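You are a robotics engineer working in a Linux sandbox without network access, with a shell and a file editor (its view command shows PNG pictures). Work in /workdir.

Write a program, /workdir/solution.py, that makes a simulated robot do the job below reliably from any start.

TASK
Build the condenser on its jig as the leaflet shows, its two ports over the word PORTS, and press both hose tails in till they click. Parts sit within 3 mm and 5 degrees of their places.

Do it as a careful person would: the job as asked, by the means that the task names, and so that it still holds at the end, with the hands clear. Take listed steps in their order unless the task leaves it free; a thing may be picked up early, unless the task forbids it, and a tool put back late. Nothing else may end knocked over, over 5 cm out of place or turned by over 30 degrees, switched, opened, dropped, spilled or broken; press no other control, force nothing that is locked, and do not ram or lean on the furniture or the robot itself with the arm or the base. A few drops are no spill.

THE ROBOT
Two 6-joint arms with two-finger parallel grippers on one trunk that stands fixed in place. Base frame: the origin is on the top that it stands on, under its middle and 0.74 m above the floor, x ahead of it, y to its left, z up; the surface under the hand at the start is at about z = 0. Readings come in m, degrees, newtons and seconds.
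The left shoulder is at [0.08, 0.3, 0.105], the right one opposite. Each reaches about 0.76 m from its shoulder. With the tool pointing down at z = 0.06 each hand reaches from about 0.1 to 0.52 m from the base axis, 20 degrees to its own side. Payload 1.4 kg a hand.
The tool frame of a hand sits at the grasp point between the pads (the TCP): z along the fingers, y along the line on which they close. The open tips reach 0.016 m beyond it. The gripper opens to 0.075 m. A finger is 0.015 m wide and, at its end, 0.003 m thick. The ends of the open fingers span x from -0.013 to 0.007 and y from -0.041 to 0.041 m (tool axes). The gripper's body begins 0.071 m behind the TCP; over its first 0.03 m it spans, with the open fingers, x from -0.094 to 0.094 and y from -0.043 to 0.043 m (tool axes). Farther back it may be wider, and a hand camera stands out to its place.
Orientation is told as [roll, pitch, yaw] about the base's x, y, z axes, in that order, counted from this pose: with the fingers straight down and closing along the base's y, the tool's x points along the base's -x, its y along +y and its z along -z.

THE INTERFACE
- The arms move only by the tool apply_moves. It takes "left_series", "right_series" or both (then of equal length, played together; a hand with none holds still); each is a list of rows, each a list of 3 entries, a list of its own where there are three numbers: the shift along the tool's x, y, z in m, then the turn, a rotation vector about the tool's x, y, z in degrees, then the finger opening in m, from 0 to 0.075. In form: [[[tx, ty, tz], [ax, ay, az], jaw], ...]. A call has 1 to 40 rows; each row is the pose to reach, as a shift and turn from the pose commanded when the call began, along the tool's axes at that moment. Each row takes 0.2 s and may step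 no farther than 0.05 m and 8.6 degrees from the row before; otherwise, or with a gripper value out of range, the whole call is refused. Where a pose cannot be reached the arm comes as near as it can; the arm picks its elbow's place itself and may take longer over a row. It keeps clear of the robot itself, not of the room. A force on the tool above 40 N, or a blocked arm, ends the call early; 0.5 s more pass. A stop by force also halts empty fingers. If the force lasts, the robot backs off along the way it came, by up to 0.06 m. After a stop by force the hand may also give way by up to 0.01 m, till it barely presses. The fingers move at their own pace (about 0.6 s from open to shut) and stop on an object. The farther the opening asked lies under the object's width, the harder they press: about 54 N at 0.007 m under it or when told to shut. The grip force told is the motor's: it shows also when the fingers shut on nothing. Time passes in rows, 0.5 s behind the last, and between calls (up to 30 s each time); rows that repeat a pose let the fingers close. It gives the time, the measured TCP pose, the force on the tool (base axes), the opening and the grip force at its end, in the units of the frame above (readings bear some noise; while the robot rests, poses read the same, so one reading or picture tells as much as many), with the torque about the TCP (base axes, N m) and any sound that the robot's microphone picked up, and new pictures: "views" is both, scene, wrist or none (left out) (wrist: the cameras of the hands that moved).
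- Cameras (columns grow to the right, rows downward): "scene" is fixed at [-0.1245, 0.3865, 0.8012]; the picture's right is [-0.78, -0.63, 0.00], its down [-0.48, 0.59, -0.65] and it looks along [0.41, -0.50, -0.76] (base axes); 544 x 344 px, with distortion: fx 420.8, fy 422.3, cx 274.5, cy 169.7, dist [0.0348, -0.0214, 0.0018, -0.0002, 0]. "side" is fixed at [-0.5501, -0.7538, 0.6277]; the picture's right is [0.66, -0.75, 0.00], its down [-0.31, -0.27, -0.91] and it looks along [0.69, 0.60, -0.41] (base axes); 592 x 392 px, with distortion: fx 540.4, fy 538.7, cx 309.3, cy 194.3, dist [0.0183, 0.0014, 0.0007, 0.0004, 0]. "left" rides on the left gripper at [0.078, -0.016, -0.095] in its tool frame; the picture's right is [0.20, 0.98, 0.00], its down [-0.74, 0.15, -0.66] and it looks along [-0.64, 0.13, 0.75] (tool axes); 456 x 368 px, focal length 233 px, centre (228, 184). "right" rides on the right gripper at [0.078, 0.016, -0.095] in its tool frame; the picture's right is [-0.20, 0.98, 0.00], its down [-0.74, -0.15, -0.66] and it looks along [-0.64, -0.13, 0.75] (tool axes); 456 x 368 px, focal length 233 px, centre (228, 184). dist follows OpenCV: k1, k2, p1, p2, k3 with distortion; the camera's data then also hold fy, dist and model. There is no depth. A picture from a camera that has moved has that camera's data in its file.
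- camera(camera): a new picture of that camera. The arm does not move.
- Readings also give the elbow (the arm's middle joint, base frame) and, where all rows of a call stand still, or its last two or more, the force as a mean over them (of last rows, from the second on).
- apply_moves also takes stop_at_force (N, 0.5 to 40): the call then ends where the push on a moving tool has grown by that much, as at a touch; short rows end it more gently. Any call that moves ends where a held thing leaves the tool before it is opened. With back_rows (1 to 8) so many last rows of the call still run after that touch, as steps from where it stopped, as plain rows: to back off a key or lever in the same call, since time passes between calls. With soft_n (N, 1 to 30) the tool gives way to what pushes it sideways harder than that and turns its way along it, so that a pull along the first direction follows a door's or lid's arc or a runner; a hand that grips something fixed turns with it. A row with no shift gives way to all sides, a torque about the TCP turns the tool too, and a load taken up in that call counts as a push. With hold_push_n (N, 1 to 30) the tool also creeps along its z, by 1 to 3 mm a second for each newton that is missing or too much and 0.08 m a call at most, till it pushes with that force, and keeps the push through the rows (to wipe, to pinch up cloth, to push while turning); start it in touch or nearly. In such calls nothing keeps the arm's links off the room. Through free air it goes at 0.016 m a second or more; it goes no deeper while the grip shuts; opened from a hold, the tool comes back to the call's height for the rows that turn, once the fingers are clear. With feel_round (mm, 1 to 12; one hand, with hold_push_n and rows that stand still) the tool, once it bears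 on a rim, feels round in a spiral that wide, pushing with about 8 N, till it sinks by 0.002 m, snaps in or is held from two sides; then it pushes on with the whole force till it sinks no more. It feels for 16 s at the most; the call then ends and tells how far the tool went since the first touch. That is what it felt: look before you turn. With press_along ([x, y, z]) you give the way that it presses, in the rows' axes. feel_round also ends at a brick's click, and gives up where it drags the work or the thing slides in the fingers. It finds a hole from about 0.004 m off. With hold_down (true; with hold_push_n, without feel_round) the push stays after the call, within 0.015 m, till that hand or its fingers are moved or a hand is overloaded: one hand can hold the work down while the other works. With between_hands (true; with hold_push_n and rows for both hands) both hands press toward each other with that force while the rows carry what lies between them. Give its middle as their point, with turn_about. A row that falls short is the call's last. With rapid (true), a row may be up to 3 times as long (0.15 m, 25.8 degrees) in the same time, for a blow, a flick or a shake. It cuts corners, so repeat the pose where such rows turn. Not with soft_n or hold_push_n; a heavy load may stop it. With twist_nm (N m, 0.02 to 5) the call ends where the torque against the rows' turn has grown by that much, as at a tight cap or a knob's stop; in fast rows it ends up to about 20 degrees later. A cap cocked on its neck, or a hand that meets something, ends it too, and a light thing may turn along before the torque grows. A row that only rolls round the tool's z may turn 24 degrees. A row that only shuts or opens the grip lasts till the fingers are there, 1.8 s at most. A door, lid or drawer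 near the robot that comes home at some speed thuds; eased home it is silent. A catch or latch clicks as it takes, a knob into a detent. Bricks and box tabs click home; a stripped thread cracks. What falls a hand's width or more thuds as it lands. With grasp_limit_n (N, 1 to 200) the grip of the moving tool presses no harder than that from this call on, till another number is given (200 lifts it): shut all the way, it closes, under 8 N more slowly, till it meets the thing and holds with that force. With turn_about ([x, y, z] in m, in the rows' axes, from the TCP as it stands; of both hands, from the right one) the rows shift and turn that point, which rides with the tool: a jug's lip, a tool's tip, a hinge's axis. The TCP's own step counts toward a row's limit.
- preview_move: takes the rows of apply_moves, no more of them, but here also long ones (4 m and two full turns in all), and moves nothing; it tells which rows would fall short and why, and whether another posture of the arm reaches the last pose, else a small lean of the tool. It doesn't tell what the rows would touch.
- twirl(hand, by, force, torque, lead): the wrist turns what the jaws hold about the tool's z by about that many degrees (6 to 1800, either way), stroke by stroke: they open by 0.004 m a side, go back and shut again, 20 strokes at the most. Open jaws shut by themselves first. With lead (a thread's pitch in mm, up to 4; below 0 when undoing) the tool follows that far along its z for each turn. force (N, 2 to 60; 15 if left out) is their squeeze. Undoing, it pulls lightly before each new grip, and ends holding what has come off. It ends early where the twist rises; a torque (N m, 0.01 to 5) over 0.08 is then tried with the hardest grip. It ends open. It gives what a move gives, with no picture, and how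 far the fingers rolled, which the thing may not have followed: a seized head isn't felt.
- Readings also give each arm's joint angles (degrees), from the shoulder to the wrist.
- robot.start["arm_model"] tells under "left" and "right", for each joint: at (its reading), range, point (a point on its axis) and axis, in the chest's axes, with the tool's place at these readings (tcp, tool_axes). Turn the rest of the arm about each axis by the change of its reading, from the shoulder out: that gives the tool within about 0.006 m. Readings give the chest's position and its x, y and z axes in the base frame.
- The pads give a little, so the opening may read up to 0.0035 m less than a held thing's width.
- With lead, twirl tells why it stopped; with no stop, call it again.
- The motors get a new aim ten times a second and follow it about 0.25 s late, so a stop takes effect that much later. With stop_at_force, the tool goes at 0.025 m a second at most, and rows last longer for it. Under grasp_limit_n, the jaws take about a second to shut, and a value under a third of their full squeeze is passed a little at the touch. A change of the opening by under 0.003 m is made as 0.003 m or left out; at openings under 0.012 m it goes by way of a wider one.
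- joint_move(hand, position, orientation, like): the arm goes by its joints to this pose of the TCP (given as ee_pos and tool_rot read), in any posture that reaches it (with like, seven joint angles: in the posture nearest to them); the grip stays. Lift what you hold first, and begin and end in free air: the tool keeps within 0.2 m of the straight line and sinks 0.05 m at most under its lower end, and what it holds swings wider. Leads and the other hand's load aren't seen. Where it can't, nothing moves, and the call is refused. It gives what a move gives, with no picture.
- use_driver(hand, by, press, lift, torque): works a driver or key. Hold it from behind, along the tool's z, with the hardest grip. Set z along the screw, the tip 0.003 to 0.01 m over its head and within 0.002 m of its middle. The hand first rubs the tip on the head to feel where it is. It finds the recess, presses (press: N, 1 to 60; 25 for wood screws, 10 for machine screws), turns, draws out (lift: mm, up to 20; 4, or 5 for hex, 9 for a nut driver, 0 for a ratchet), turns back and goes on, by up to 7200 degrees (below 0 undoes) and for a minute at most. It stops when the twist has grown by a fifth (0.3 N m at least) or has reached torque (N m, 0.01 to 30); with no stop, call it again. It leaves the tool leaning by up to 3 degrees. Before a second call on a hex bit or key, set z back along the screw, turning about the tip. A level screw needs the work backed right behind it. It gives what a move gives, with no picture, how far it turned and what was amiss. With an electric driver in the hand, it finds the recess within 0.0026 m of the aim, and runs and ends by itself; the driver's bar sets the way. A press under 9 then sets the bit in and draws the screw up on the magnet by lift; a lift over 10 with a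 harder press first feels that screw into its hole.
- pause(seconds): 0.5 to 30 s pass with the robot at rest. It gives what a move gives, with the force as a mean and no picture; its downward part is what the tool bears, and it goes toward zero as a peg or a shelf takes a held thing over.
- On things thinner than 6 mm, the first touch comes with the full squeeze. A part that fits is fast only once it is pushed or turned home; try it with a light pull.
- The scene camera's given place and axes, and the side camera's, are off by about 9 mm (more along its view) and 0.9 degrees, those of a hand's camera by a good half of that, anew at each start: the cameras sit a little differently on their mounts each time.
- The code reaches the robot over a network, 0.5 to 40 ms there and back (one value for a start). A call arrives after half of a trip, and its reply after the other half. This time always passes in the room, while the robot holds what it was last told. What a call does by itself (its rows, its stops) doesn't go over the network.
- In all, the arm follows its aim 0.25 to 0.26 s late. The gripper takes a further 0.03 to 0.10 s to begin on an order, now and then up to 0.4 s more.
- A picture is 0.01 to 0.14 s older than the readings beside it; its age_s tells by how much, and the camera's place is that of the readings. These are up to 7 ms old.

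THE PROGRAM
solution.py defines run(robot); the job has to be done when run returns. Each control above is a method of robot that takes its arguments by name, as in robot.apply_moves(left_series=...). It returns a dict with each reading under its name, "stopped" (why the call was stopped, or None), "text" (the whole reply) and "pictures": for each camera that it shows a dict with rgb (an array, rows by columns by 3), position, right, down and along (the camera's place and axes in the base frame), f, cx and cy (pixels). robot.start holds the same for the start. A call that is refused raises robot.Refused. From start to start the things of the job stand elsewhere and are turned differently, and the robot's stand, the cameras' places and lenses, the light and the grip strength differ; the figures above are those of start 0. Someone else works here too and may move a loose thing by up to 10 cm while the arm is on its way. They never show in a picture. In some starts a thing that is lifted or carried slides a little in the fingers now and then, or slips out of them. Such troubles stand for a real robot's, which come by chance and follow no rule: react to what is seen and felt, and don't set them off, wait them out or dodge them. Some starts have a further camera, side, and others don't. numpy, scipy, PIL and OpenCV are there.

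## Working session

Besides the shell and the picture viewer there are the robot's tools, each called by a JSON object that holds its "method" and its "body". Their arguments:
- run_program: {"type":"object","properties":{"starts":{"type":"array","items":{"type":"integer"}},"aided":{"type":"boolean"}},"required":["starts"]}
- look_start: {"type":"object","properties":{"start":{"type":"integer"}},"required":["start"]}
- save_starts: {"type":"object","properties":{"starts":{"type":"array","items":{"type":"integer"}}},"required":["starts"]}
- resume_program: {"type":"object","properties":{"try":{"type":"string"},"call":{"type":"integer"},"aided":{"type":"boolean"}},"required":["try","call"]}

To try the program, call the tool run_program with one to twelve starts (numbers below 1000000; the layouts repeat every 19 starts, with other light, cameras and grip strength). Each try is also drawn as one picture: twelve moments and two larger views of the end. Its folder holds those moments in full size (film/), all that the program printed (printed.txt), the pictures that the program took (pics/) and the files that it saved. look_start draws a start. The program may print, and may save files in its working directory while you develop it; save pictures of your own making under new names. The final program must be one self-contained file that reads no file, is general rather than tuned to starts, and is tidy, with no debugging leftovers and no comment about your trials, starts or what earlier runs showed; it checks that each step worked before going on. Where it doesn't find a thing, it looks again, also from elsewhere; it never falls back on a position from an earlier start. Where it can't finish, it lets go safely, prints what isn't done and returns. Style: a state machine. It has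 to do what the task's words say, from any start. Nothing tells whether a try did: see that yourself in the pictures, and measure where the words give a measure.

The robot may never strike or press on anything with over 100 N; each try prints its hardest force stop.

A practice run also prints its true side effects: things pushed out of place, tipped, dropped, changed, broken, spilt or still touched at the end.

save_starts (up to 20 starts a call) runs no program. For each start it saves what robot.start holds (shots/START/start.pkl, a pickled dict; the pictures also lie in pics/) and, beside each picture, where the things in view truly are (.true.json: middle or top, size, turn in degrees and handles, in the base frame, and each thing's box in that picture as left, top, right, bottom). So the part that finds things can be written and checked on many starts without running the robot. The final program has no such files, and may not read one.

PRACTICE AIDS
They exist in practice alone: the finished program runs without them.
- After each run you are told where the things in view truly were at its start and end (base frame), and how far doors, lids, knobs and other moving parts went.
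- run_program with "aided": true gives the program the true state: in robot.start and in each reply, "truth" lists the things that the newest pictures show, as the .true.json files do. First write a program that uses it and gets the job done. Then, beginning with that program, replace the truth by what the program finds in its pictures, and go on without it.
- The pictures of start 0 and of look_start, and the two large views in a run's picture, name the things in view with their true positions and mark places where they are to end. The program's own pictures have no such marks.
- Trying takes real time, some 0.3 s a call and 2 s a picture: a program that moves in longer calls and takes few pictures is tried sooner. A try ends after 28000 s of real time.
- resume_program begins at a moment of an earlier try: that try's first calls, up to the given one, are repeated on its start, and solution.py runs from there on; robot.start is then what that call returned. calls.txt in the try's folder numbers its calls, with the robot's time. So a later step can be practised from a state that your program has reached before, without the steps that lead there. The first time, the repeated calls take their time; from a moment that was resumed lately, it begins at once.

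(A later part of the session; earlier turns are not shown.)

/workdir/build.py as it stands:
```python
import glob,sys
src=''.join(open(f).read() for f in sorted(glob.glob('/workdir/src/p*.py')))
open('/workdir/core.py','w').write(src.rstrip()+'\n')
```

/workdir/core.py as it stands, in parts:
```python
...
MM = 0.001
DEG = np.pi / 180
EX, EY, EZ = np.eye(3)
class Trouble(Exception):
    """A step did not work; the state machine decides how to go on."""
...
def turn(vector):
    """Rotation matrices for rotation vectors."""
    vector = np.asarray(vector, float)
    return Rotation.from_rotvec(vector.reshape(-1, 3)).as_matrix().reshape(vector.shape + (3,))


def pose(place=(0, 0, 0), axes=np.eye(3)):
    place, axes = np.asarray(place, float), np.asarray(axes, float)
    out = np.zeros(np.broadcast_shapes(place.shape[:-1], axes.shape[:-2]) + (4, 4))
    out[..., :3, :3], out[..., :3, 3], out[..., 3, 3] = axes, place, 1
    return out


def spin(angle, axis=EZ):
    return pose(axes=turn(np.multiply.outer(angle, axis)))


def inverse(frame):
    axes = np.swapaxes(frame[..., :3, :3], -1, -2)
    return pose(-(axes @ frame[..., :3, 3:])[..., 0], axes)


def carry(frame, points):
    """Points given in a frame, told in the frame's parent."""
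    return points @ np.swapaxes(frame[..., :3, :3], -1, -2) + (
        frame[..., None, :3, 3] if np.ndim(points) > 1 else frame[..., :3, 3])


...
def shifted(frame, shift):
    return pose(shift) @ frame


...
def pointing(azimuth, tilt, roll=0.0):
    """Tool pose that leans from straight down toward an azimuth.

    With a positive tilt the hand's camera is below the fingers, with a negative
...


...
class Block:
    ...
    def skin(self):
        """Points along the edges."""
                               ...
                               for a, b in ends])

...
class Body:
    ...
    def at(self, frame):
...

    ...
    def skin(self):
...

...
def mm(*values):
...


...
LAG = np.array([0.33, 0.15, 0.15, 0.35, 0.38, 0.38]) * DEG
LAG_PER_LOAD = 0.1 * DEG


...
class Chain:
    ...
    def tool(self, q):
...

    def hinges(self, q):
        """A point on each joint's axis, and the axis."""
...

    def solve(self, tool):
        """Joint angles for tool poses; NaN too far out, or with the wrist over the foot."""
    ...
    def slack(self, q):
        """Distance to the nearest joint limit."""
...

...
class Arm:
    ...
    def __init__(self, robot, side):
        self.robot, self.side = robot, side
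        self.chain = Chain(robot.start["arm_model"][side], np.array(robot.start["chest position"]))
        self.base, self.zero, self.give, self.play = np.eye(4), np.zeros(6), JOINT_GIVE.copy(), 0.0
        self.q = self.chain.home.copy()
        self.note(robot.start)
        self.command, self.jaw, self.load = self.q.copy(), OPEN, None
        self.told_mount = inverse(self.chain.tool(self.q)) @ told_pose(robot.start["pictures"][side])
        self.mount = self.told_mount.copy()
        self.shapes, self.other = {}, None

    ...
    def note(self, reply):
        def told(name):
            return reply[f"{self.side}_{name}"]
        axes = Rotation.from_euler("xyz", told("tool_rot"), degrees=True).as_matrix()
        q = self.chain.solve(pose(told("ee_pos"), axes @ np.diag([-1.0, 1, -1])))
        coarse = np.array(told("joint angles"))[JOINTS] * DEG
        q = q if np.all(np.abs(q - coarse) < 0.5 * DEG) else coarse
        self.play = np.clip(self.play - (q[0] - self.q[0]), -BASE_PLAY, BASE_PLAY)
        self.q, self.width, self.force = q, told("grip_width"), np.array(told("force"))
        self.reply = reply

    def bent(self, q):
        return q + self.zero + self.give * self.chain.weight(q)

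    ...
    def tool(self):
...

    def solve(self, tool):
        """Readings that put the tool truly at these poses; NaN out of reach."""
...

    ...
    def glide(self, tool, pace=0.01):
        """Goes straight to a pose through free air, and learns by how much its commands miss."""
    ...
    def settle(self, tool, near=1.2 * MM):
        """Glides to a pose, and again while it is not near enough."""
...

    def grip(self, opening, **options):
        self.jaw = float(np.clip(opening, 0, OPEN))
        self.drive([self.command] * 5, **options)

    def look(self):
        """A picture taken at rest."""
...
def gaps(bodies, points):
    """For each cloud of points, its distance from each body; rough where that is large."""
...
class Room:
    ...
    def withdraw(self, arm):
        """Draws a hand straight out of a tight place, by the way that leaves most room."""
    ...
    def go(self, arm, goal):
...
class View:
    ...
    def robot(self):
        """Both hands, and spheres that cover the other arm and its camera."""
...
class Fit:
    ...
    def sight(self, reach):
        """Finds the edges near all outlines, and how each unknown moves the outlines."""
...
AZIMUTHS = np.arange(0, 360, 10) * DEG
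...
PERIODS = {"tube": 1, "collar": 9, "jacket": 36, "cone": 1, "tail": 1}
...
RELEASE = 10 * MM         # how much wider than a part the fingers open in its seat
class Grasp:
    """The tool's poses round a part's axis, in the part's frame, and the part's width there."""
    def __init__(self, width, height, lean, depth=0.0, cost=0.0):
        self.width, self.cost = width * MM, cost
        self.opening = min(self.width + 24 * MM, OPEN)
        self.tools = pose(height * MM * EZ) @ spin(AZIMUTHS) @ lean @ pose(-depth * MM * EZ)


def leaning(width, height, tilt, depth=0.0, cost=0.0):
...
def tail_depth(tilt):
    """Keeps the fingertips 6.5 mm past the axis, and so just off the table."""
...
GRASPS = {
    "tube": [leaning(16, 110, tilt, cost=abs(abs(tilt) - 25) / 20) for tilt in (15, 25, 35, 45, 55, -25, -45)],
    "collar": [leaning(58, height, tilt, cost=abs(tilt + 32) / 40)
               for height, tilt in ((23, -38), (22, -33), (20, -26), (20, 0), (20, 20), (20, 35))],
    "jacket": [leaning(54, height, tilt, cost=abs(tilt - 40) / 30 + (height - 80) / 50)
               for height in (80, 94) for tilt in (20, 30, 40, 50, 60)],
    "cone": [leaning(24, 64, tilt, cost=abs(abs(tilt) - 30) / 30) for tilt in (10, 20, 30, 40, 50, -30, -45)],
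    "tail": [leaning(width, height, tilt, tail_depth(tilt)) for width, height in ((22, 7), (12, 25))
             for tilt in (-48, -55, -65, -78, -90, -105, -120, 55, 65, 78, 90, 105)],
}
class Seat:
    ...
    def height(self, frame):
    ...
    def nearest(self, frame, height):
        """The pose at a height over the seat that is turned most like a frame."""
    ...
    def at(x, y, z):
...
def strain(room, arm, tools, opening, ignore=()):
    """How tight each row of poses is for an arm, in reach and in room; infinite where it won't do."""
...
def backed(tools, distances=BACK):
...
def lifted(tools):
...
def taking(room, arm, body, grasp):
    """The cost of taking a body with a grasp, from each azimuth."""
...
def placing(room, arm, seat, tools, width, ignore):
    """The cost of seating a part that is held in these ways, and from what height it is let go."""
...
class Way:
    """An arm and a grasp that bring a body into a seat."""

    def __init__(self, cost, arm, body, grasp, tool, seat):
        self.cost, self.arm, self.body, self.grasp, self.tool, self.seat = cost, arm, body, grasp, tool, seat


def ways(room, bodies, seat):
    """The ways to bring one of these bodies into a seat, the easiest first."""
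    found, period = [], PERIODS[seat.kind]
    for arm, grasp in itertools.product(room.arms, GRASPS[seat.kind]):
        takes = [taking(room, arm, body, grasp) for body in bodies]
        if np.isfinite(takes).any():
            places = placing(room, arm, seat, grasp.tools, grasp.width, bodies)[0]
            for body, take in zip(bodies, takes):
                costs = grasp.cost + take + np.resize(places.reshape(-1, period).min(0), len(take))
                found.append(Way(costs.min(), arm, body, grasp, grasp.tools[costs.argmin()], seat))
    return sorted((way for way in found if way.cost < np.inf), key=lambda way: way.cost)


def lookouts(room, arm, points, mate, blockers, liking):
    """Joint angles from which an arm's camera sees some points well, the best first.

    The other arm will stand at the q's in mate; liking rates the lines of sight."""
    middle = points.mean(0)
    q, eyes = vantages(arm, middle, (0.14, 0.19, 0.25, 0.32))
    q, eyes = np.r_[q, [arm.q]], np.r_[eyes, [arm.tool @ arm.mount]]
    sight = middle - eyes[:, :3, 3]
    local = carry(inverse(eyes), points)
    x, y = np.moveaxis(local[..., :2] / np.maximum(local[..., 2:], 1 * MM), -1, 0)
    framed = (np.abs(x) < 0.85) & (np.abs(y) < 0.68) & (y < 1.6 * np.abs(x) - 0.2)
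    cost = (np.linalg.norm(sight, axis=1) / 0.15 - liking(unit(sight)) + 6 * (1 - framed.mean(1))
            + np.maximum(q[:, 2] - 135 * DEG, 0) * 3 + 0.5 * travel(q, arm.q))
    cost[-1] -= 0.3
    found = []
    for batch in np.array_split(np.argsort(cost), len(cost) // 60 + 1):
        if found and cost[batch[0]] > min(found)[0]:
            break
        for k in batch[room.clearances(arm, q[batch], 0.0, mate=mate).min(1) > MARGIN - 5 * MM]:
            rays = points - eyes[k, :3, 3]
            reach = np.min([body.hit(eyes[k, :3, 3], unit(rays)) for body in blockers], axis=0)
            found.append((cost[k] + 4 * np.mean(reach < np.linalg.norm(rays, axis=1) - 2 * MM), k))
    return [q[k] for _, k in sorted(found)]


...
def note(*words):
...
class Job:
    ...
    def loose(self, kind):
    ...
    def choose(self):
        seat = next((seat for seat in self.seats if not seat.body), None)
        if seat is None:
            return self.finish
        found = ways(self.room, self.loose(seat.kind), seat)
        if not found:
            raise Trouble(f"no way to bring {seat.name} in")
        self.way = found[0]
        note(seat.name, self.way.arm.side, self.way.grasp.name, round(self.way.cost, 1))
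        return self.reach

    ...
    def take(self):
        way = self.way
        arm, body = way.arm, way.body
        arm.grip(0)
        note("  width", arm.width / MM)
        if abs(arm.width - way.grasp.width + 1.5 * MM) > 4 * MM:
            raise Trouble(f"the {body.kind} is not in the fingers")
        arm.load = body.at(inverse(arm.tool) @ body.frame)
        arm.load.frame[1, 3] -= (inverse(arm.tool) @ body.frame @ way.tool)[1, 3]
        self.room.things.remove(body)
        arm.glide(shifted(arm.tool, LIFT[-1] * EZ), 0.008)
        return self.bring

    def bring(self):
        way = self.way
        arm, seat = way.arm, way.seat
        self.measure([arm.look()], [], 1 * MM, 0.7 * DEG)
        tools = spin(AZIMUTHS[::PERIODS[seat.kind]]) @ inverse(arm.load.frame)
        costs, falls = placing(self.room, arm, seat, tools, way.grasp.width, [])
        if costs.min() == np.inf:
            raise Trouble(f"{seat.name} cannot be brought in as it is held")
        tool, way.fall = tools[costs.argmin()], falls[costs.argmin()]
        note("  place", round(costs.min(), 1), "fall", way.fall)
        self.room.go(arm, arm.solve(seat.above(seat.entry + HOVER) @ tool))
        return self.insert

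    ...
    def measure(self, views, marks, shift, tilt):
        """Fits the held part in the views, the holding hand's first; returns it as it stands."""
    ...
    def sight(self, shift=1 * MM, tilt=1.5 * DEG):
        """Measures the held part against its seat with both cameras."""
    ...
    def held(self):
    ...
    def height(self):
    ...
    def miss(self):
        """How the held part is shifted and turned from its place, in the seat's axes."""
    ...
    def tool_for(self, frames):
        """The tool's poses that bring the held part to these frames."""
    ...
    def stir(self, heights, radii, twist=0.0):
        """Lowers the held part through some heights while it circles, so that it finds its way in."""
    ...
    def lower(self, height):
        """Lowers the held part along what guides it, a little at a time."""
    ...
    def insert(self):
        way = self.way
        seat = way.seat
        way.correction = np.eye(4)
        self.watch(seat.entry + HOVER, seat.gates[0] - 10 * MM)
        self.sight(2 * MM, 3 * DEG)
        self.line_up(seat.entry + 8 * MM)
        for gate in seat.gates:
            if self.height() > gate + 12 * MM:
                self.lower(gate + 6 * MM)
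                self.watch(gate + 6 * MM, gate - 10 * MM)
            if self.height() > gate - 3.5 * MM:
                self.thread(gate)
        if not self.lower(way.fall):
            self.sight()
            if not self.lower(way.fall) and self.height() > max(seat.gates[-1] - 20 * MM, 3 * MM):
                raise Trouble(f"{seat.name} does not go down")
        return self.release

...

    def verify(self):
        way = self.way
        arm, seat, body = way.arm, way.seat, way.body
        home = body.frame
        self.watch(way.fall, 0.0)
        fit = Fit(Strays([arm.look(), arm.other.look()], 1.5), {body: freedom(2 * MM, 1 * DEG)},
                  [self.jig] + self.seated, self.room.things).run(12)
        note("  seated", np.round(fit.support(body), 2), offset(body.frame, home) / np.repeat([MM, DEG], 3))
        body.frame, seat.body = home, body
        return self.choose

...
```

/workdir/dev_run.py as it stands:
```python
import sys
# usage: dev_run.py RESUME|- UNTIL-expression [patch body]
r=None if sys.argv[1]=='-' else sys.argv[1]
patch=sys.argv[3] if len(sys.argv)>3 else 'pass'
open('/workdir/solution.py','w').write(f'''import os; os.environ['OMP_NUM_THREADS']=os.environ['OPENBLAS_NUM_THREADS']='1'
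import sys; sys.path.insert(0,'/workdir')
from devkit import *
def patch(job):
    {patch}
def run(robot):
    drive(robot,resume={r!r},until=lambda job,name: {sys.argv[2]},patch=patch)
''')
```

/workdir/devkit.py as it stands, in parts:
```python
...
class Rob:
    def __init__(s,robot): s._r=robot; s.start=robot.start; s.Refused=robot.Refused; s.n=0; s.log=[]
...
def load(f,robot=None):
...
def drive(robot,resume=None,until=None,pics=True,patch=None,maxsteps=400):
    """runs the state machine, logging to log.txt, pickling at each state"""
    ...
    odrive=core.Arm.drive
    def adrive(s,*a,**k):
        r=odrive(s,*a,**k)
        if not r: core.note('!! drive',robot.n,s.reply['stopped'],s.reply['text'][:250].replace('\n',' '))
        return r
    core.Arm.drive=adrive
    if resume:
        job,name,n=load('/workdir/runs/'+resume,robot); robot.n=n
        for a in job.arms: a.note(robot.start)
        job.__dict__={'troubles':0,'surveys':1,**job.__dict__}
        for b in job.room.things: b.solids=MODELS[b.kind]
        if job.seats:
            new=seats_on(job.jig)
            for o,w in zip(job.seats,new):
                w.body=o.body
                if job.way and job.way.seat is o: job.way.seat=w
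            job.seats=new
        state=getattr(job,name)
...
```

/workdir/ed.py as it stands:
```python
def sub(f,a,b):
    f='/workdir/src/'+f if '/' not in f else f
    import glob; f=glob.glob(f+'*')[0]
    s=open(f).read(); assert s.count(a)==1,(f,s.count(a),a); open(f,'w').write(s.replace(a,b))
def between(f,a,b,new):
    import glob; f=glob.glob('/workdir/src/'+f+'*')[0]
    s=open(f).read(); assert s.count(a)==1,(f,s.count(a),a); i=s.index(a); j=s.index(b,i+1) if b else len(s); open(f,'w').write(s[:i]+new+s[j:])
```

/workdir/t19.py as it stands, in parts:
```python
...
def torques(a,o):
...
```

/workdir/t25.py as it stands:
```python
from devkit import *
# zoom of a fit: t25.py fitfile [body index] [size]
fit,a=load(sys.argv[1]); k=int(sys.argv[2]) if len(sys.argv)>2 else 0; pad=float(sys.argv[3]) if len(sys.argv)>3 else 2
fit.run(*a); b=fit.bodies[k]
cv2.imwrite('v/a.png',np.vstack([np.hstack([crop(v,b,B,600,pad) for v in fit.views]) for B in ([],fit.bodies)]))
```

```bash
cd /workdir; cat > t26.py <<'E'
from t19 import *
run,side=sys.argv[1:3]
log=pickle.load(open(f'runs/{run}/calls.pkl','rb')); job,_,n0=load(sys.argv[3]); a=[x for x in job.arms if x.side==side][0]; T=a.chain.tool(a.command)
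for name,kw,o in log:
    a.note(o); rows=kw.get(side+'_series')
    if not rows: continue
    T=T@pose(rows[-1][0],turn(np.array(rows[-1][1])*DEG)); c=a.chain.solve(T)
    print('lead',np.degrees(c-a.q),'tau',-torques(a,o),'F',a.force,o[side+'_wrist_torque'])
print(np.degrees(a.q))
E
python3 t26.py 024_start0 right runs/023_start0/st/0470_end.pkl
```

```text
lead [-0.19  0.42 -0.59 -0.57 -0.06 -0.38] tau [-0.14 -0.09 -0.26 -0.16  0.09  0.  ] F [-0.7 -0.3 -0.2] [-0.01, 0.02, 0.0]
lead [-0.19  0.42 -0.59 -0.57 -0.06 -0.38] tau [ 0.1  -0.04 -0.11 -0.05 -0.05 -0.01] F [ 0.2 -0.4 -0.2] [0.03, 0.01, -0.01]
lead [-0.4   0.13 -0.05 -0.01 -0.37 -0.53] tau [-0.12 -0.25 -0.46 -0.21  0.03  0.05] F [-0.4  0.1 -1. ] [-0.01, -0.01, 0.01]
lead [-0.44  0.84 -0.47 -0.28  0.24 -0.67] tau [-0.28 -0.28 -0.91 -0.51  0.16  0.05] F [-2.  -1.5 -0.8] [0.0, 0.0, -0.03]
lead [-0.51  1.02 -0.45 -0.84  0.93 -0.94] tau [-0.46  0.52 -0.14 -0.31  0.4  -0.04] F [-4.4 -3.5  2.8] [-0.03, -0.09, -0.19]
lead [-0.38  0.68 -0.26 -1.31  2.23 -0.87] tau [-0.6   0.46 -0.48 -0.5   0.52 -0.02] F [-5.2 -4.2  2.7] [-0.01, -0.08, -0.17]
lead [-0.79  0.99 -0.33 -1.84  2.53 -1.15] tau [-0.6   0.64 -0.47 -0.56  0.59 -0.06] F [-6.  -5.3  3.6] [0.0, -0.08, -0.23]
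lead [-0.79  1.24 -0.37 -2.4   3.4  -1.13] tau [-0.86  0.79 -0.23 -0.46  0.8  -0.08] F [-6.6 -4.7  4.3] [0.0, -0.07, -0.19]
lead [-0.66  1.35 -0.43 -2.92  4.49 -1.  ] tau [-1.05  0.96 -0.21 -0.52  1.01 -0.11] F [-7.6 -5.2  5.2] [0.01, -0.05, -0.18]
lead [-0.79  1.67 -0.6  -3.42  5.18 -0.94] tau [-0.76  0.68 -0.7  -0.75  0.78 -0.02] F [-6.9 -6.2  4.3] [-0.07, -0.06, -0.17]
lead [-0.82  1.64 -0.59 -3.4   5.16 -0.96] tau [-1.41  0.93 -0.39 -0.63  1.22 -0.09] F [-8.8 -4.8  5.3] [-0.04, -0.07, -0.16]
[ 43.13 -34.42 161.89   1.43  69.    60.87]
```

```bash
cd /workdir; cat > solution.py <<'E'
import os; os.environ['OMP_NUM_THREADS']=os.environ['OPENBLAS_NUM_THREADS']='1'
import sys; sys.path.insert(0,'/workdir')
from devkit import *
K=np.array([1.5,1.2,1.2,0.22,0.22,0.15])/DEG
def patch(job):
    w=job.way; s=w.seat; a=w.arm; N=core.note
    def extra(): return [l for l in a.reply['text'].split('\n') if not l.startswith(('left','right','chest','time_s'))]
    rows=np.arange(20); share=rows/19; gate=s.gates[0]
    job.stir(gate+np.interp(share,[0,.15,.7,1],mm(3,-1,-4,-7)),np.interp(share,[0,.15,.7,1],[0,.2*MM,1*MM,0])); N(extra())
    job.sight()
    job.lower(1*MM)
    f0=s.nearest(job.held(),0.0); goal=a.solve(job.tool_for(f0))
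    P,A=a.chain.hinges(a.bent(goal)); P=carry(a.base,P); A=A@a.base[:3,:3].T
    lever=np.cross(A,f0[:3,3]-P)@-f0[:3,2]; N('lever',lever)
    for F in range(4,33,3):
        ok=a.drive([goal+lever*F/K]*4)
        N(F,job.miss()/np.repeat([MM,DEG],3),a.force,a.width/MM,np.degrees(a.q-goal),extra())
        if 'click' in a.reply['text'] or not ok: break
    a.drive(np.linspace(a.command,goal,5))
    job.sight()
    return job.finish
def run(robot):
    drive(robot,resume='023_start0/st/0470_end.pkl',until=lambda job,name: name=='finish',patch=patch)
E
```

```text
(no output)
```

{"method": "resume_program", "body": {"try": "023_start0", "call": 470}}

```text
start 0: the program ran to its end; ended at 930 s after 17 calls; force stops 0; side effects: condenser tail0 is still touched; picture: runs/025_start0/film.png
truly, at the start (base frame, m): vapour tube middle [0.326, 0.166, 0.076], turned -77.0 degrees; vapour tube middle [0.337, 0.119, 0.076], turned -77.0 degrees; vapour tube middle [0.348, 0.072, 0.076], turned -77.0 degrees; vapour tube middle [0.359, 0.026, 0.076], turned -77.0 degrees; drilled collar middle [0.373, -0.068, 0.016], turned 119.0 degrees; drilled collar middle [0.098, 0.101, 0.016], turned -172.0 degrees; water jacket middle [0.286, -0.241, 0.053], turned -86.0 degrees; copper cone middle [0.106, -0.096, 0.033], turned 105.0 degrees; brass hose tail middle [0.154, -0.169, 0.01], turned 27.0 degrees; brass hose tail middle [0.165, -0.301, 0.01], turned -33.0 degrees; peg board middle [0.342, 0.096, 0.021], turned -77.0 degrees; leaflet middle [0.551, -0.027, 0.133], turned -90.0 degrees
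truly, at the end (base frame, m): vapour tube middle [0.23, -0.04, 0.082], turned -11.0 degrees; vapour tube middle [0.25, -0.04, 0.082], turned -86.0 degrees; vapour tube middle [0.23, -0.06, 0.082], turned -79.0 degrees; drilled collar middle [0.373, -0.068, 0.016], turned 119.0 degrees; drilled collar middle [0.24, -0.05, 0.028], turned 0.0 degrees; water jacket middle [0.231, -0.05, 0.082], turned -88.0 degrees; copper cone middle [0.106, -0.096, 0.033], turned 105.0 degrees; brass hose tail middle [0.183, -0.052, 0.058], turned 93.0 degrees; brass hose tail middle [0.165, -0.301, 0.01], turned -33.0 degrees; peg board middle [0.342, 0.095, 0.021], turned -76.0 degrees; leaflet middle [0.551, -0.027, 0.133], turned -90.0 degrees
calls 487 seated 6 wall 0
```

```bash
cd /workdir; grep -v "route 1 " runs/025_start0/log.txt | cut -c1-220 | head -120; python3 t25.py $(ls runs/025_start0/fit/*.pkl | tail -1)
```

```text
  stir 4.3 0.98 -> [-0.42 -0.13 5.34 -0.19 -0.05 0] [-0.1 -1.1 -0.6]
()
  held ([0.49 156] [0.41 91]) (0.45 0.34 0 0.79 0.48 0.43 0.47) [0.09 -0.07 0.11 0.08 0.26 0.06] [0.65 0.32 0.09 0.39 -0.08 1.7]
  miss [-0.16 -0.43 4.81 -0.02 -0.24 0]
  stir 0 1 -> [0.27 0.37 1.77 -0.17 -0.12 0] [-0.5 -1.2 -0.5]
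lever [-0.24 -0.03 -0.16 -0.11 0.16 0]
4 [-0.2 1.04 -0.2 0.32 0.18 0] [-3.3 0.5 -1.1] 20.5 [-0.02 -0.49 0.08 0.35 0.47 0.11] ()
7 [-0.24 1.44 -1.23 0.6 0.37 0] [-5.7 0.1 -0.4] 20.5 [0.07 -0.53 0.1 0.3 0.81 0.13] ()
10 [-0.25 1.16 -1.86 0.61 0.47 0] [-8.7 -0.7 -0.2] 20.5 [-0.06 -0.32 0.04 0.12 0.85 0.04] ()
13 [-0.98 1.37 -2.66 0.68 0.49 0] [-9.4 0 -1.2] 20.5 [-0.31 -0.35 -0.05 0.16 0.68 -0.04] ()
16 [-2.01 1.45 -3.71 1 0.63 0] [-11.3 -0.5 -0.4] 20.5 [-0.27 -0.47 -0.17 0.25 0.97 0.11] ()
19 [-2.63 1.42 -4.47 1.16 0.73 0] [-14.2 -0.8 -1.2] 20.5 [-0.3 -0.45 -0.32 0.33 1.15 0.13] ()
22 [-2.57 1.72 -5.54 1.22 0.85 0] [-17.7 -0.9 -1.5] 20.5 [-0.61 -0.35 -0.25 0.07 1 -0.05] ()
25 [-2.5 1.99 -6.26 1.41 0.95 0] [-19.2 -0.3 -2.2] 20.5 [-0.63 -0.34 -0.22 -0.01 1.19 -0.03] ()
28 [-3.01 2.51 -7.88 1.81 0.95 0] [-21.6 -1.5 -1.6] 20.5 [-0.88 -0.29 -0.35 0.06 1.32 0.06] (heard: snap)
31 [-3.12 2.5 -8.56 2.02 0.96 0] [-25 -1.1 -0.8] 20.5 [-0.87 -0.21 -0.4 0 1.49 0.18] ()
  held ([0.5 156] [0.48 75]) (0.44 0.43 0 0.76 0.41 0.45 0.46) [0.35 0.01 -0.06 0.11 0.55 0.13] [0.8 0.62 0.27 0.28 0.29 2.95]
  miss [-0.3 -0.88 0.42 1.14 -0.49 0]
```

```bash
cd /workdir
python3 - <<'E'
from ed import *
sub('p3','''LAG_PER_LOAD = 0.1 * DEG''','''LAG_PER_LOAD = 0.1 * DEG
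SOFTNESS = np.array([0.85, 0.95, 0.95, 5.2, 5.6, 7.5]) * DEG      # how far a command must lead for 1 N m''')
sub('p3','''        self.reply = reply
''','''        self.reply = reply
        self.clicked |= any(sound in reply["text"] for sound in ("snap", "click"))
''')
sub('p3','''        self.q = self.chain.home.copy()
''','''        self.q, self.clicked = self.chain.home.copy(), False
''')
sub('p3','''    def grip(self''','''    def push(self, tool, force, point):
        """Holds a pose and pushes from there with a force that acts at a point."""
        goal = self.solve(tool)
        points, axes = self.chain.hinges(self.bent(goal))
        torques = np.cross(axes @ self.base[:3, :3].T, point - carry(self.base, points)) @ force
        low, high = self.chain.limits.T
        command = np.clip(goal + SOFTNESS * torques, low + 0.3 * DEG, high - 0.3 * DEG)
        rows = int(np.abs(command - self.command).max() / (3 * DEG)) + 2
        return self.drive(np.r_[np.linspace(self.command, command, rows)[1:], [command] * 3])

    def grip(self''')
sub('p8','''    "tail": [leaning(width, height, tilt, tail_depth(tilt)) for width, height in ((22, 7), (12, 25))
             for tilt in (-48, -55, -65, -78, -90, -105, -120, 55, 65, 78, 90, 105)],''',
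'''    "tail": [leaning(width, height, tilt, tail_depth(tilt), (width < 20) * 1.0) for width, height in ((22, 7), (12, 25))
             for tilt in (-48, -55, -65, -78, -90, -105, -120, 55, 65, 78, 90, 105)]
    + [Grasp(47, 12, pointing(0, 90 * DEG, roll * DEG), 9.5, 2) for roll in (-90, 90)],''')
sub('p8','''        self.width, self.cost = width * MM, cost
''','''        self.width, self.cost, self.name = width * MM, cost, "ends"
''')
between('p8','def ways(','def lookouts','''def ways(room, bodies, seat, direct=True):
    """The ways to bring one of these bodies into a seat, or only to pick it up, the easiest first."""
    found, period = [], PERIODS[seat.kind]
    for arm, grasp in itertools.product(room.arms, GRASPS[seat.kind]):
        places = placing(room, arm, seat, grasp.tools, grasp.width, bodies)[0] if direct else 0 * AZIMUTHS
        places = np.resize(places.reshape(-1, period).min(0), len(AZIMUTHS))
        for body in bodies if np.isfinite(places).any() else ():
            costs = grasp.cost + taking(room, arm, body, grasp) + places
            found.append(Way(costs.min(), arm, body, grasp, grasp.tools[costs.argmin()], seat, direct))
    return sorted((way for way in found if way.cost < np.inf), key=lambda way: way.cost)


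def resting_places(room, arm, rest):
    """Some free places on the table for the part that an arm holds, the easiest first."""
    places = room.chance.uniform((0.1, -0.45, 0), (0.44, 0.4, 0), (1500, 3))
    frames = pose(places) @ spin(room.chance.uniform(0, 2 * np.pi, len(places))) @ rest
    tools = frames @ inverse(arm.load.frame)
    able = arm.chain.slack(arm.solve(tools)) > 5 * DEG
    frames, tools = frames[able], tools[able]
    able = gaps(room.pole + room.feet + room.things, carry(frames, arm.load.at(np.eye(4)).skin())).min(1) > 30 * MM
    frames, tools = frames[able][:150], tools[able][:150]
    costs = strain(room, arm, np.concatenate([backed(tools), lifted(tools)], 1), arm.width + RELEASE)
    return [arm.load.at(frames[k]) for k in np.argsort(costs)[:20] if costs[k] < np.inf]


''')
sub('p8','''    def __init__(self, cost, arm, body, grasp, tool, seat):
        self.cost, self.arm, self.body, self.grasp, self.tool, self.seat = cost, arm, body, grasp, tool, seat
''','''    def __init__(self, cost, arm, body, grasp, tool, seat, direct):
        self.cost, self.arm, self.body, self.grasp, self.tool = cost, arm, body, grasp, tool
        self.seat, self.direct = seat, direct
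        self.fall, self.correction = 0.0, np.eye(4)
''')
sub('p9','''        if not found:
            raise Trouble(f"no way to bring {seat.name} in")
''','''        found = found or ways(self.room, self.loose(seat.kind), seat, direct=False)
        if not found:
            raise Trouble(f"no way to bring {seat.name} in")
''')
sub('p9','''round(self.way.cost, 1))''','''round(self.way.cost, 1), self.way.direct)''')
sub('p9','''        return self.bring

''','''        return self.bring if way.direct else self.put_down

    def put_down(self):
        """Sets the held part on the table, where it can be taken in a better way."""
        way, room = self.way, self.room
        arm = way.arm
        self.measure([arm.look()], [], 1 * MM, 0.7 * DEG)
        places = resting_places(room, arm, shifted(way.body.frame, way.body.place * (-1, -1, 0)))
        if not places:
            raise Trouble(f"there is no room to put the {way.body.kind} down")
        onward = ways(room, places, way.seat)
        body = onward[0].body if onward else places[0]
        note("  put down", body.place, [round(way.cost, 1) for way in onward[:3]])
        tool = body.frame @ inverse(arm.load.frame)
        room.go(arm, arm.solve(lifted(tool[None])[0, -1]))
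        arm.settle(shifted(tool, 8 * MM * EZ), 2 * MM)
        arm.glide(tool, 2 * MM)
        self.let_go(body.at(arm.tool @ arm.load.frame))
        return self.choose

    def let_go(self, body):
        arm = self.way.arm
        arm.grip(arm.width + RELEASE)
        arm.load = None
        self.room.things.append(body)
        self.room.withdraw(arm)

''')
sub('p9','''            raise Trouble(f"{seat.name} cannot be brought in as it is held")''','''            return self.put_down''')
between('p9','''        if not self.lower(way.fall):
''','    def verify','''        if seat.host:
            return self.press
        if not self.lower(way.fall):
            self.sight()
            if not self.lower(way.fall) and self.height() > max(seat.gates[-1] - 20 * MM, 3 * MM):
                raise Trouble(f"{seat.name} does not go down")
        return self.release

    def planned(self):
        """The held part's pose in its seat, with the seat where it ought to be."""
        seat = self.way.seat
        return seat.plan @ inverse(seat.frame) @ seat.nearest(self.held(), 0.0)

    def press(self):
        """Presses a hose tail straight in, harder and harder, till it clicks."""
        arm, seat = self.way.arm, self.way.seat
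        arm.clicked = False
        self.lower(1 * MM)
        tool = self.tool_for(self.planned())
        for force in np.arange(6, 39, 3):
            played = arm.push(tool, -force * seat.plan[:3, 2], seat.plan[:3, 3])
            note("  push", force, arm.force, self.miss() / np.repeat([MM, DEG], 3), arm.clicked)
            if arm.clicked or not played:
                break
        arm.push(tool, np.zeros(3), seat.plan[:3, 3])
        if not arm.clicked:
            raise Trouble(f"{seat.name} does not click")
        return self.straighten

    def straighten(self):
        """Turns the jacket by its hose tail till the ports are right over their word."""
        arm, seat = self.way.arm, self.way.seat
        across = np.cross(EZ, seat.plan[:3, 2])
        for _ in range(5):
            self.sight()
            aside = (self.held()[:3, 3] - seat.plan[:3, 3]) @ across
            note("  aside", aside / MM)
            if abs(aside) < 0.6 * MM:
                break
            centre = pose(seat.host.plan[:3, 3])
            arm.glide(centre @ spin(-aside / (47 * MM)) @ inverse(centre) @ arm.tool, 1 * MM)
        return self.release

    def release(self):
        way = self.way
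        way.body.frame = way.seat.nearest(self.held(), 0.0)
        self.let_go(way.body)
        return self.verify

''')
sub('/workdir/devkit.py','''        for a in job.arms: a.note(robot.start)
''','''        for a in job.arms: a.clicked=False; a.note(robot.start)
''')
E
python3 build.py; python3 -c "import devkit; print('ok')"; python3 dev_run.py 025_start0/st/0487_end.pkl "False" "return job.straighten"
```

```text
ok
```

```bash
cd /workdir && ls && ls runs | tail -8 && wc -l src/*.py && tail -30 solution.py
```

```text
__pycache__
ba.py
build.py
chk.py
core.py
dev.py
dev_run.py
devkit.py
dims.py
ed.py
fitm.py
kin.py
lay.py
mont.py
opt_survey.py
pics
plot.py
runs
sfm.py
shots
solution.py
src
start0
t1.py
t10.py
t11.py
t12.py
t13.py
t14.py
t15.py
t16.py
t17.py
t18.py
t19.py
t2.py
t20.py
t21.py
t22.py
t23.py
t24.py
t25.py
t26.py
t3.py
t4.py
t5.py
t6.py
t7.py
t8.py
t9.py
v
018_start0
019_start0
020_start0
021_start0
022_start0
023_start0
024_start0
025_start0
  114 src/p0_head.py
  176 src/p1_solids.py
   41 src/p2_parts.py
  273 src/p3_arm.py
  158 src/p4_room.py
  271 src/p5_view.py
  146 src/p6_fit.py
  115 src/p7_find.py
  198 src/p8_plan.py
  408 src/p9_job.py
 1900 total
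import os; os.environ['OMP_NUM_THREADS']=os.environ['OPENBLAS_NUM_THREADS']='1'
import sys; sys.path.insert(0,'/workdir')
from devkit import *
def patch(job):
    return job.straighten
def run(robot):
    drive(robot,resume='025_start0/st/0487_end.pkl',until=lambda job,name: False,patch=patch)
```

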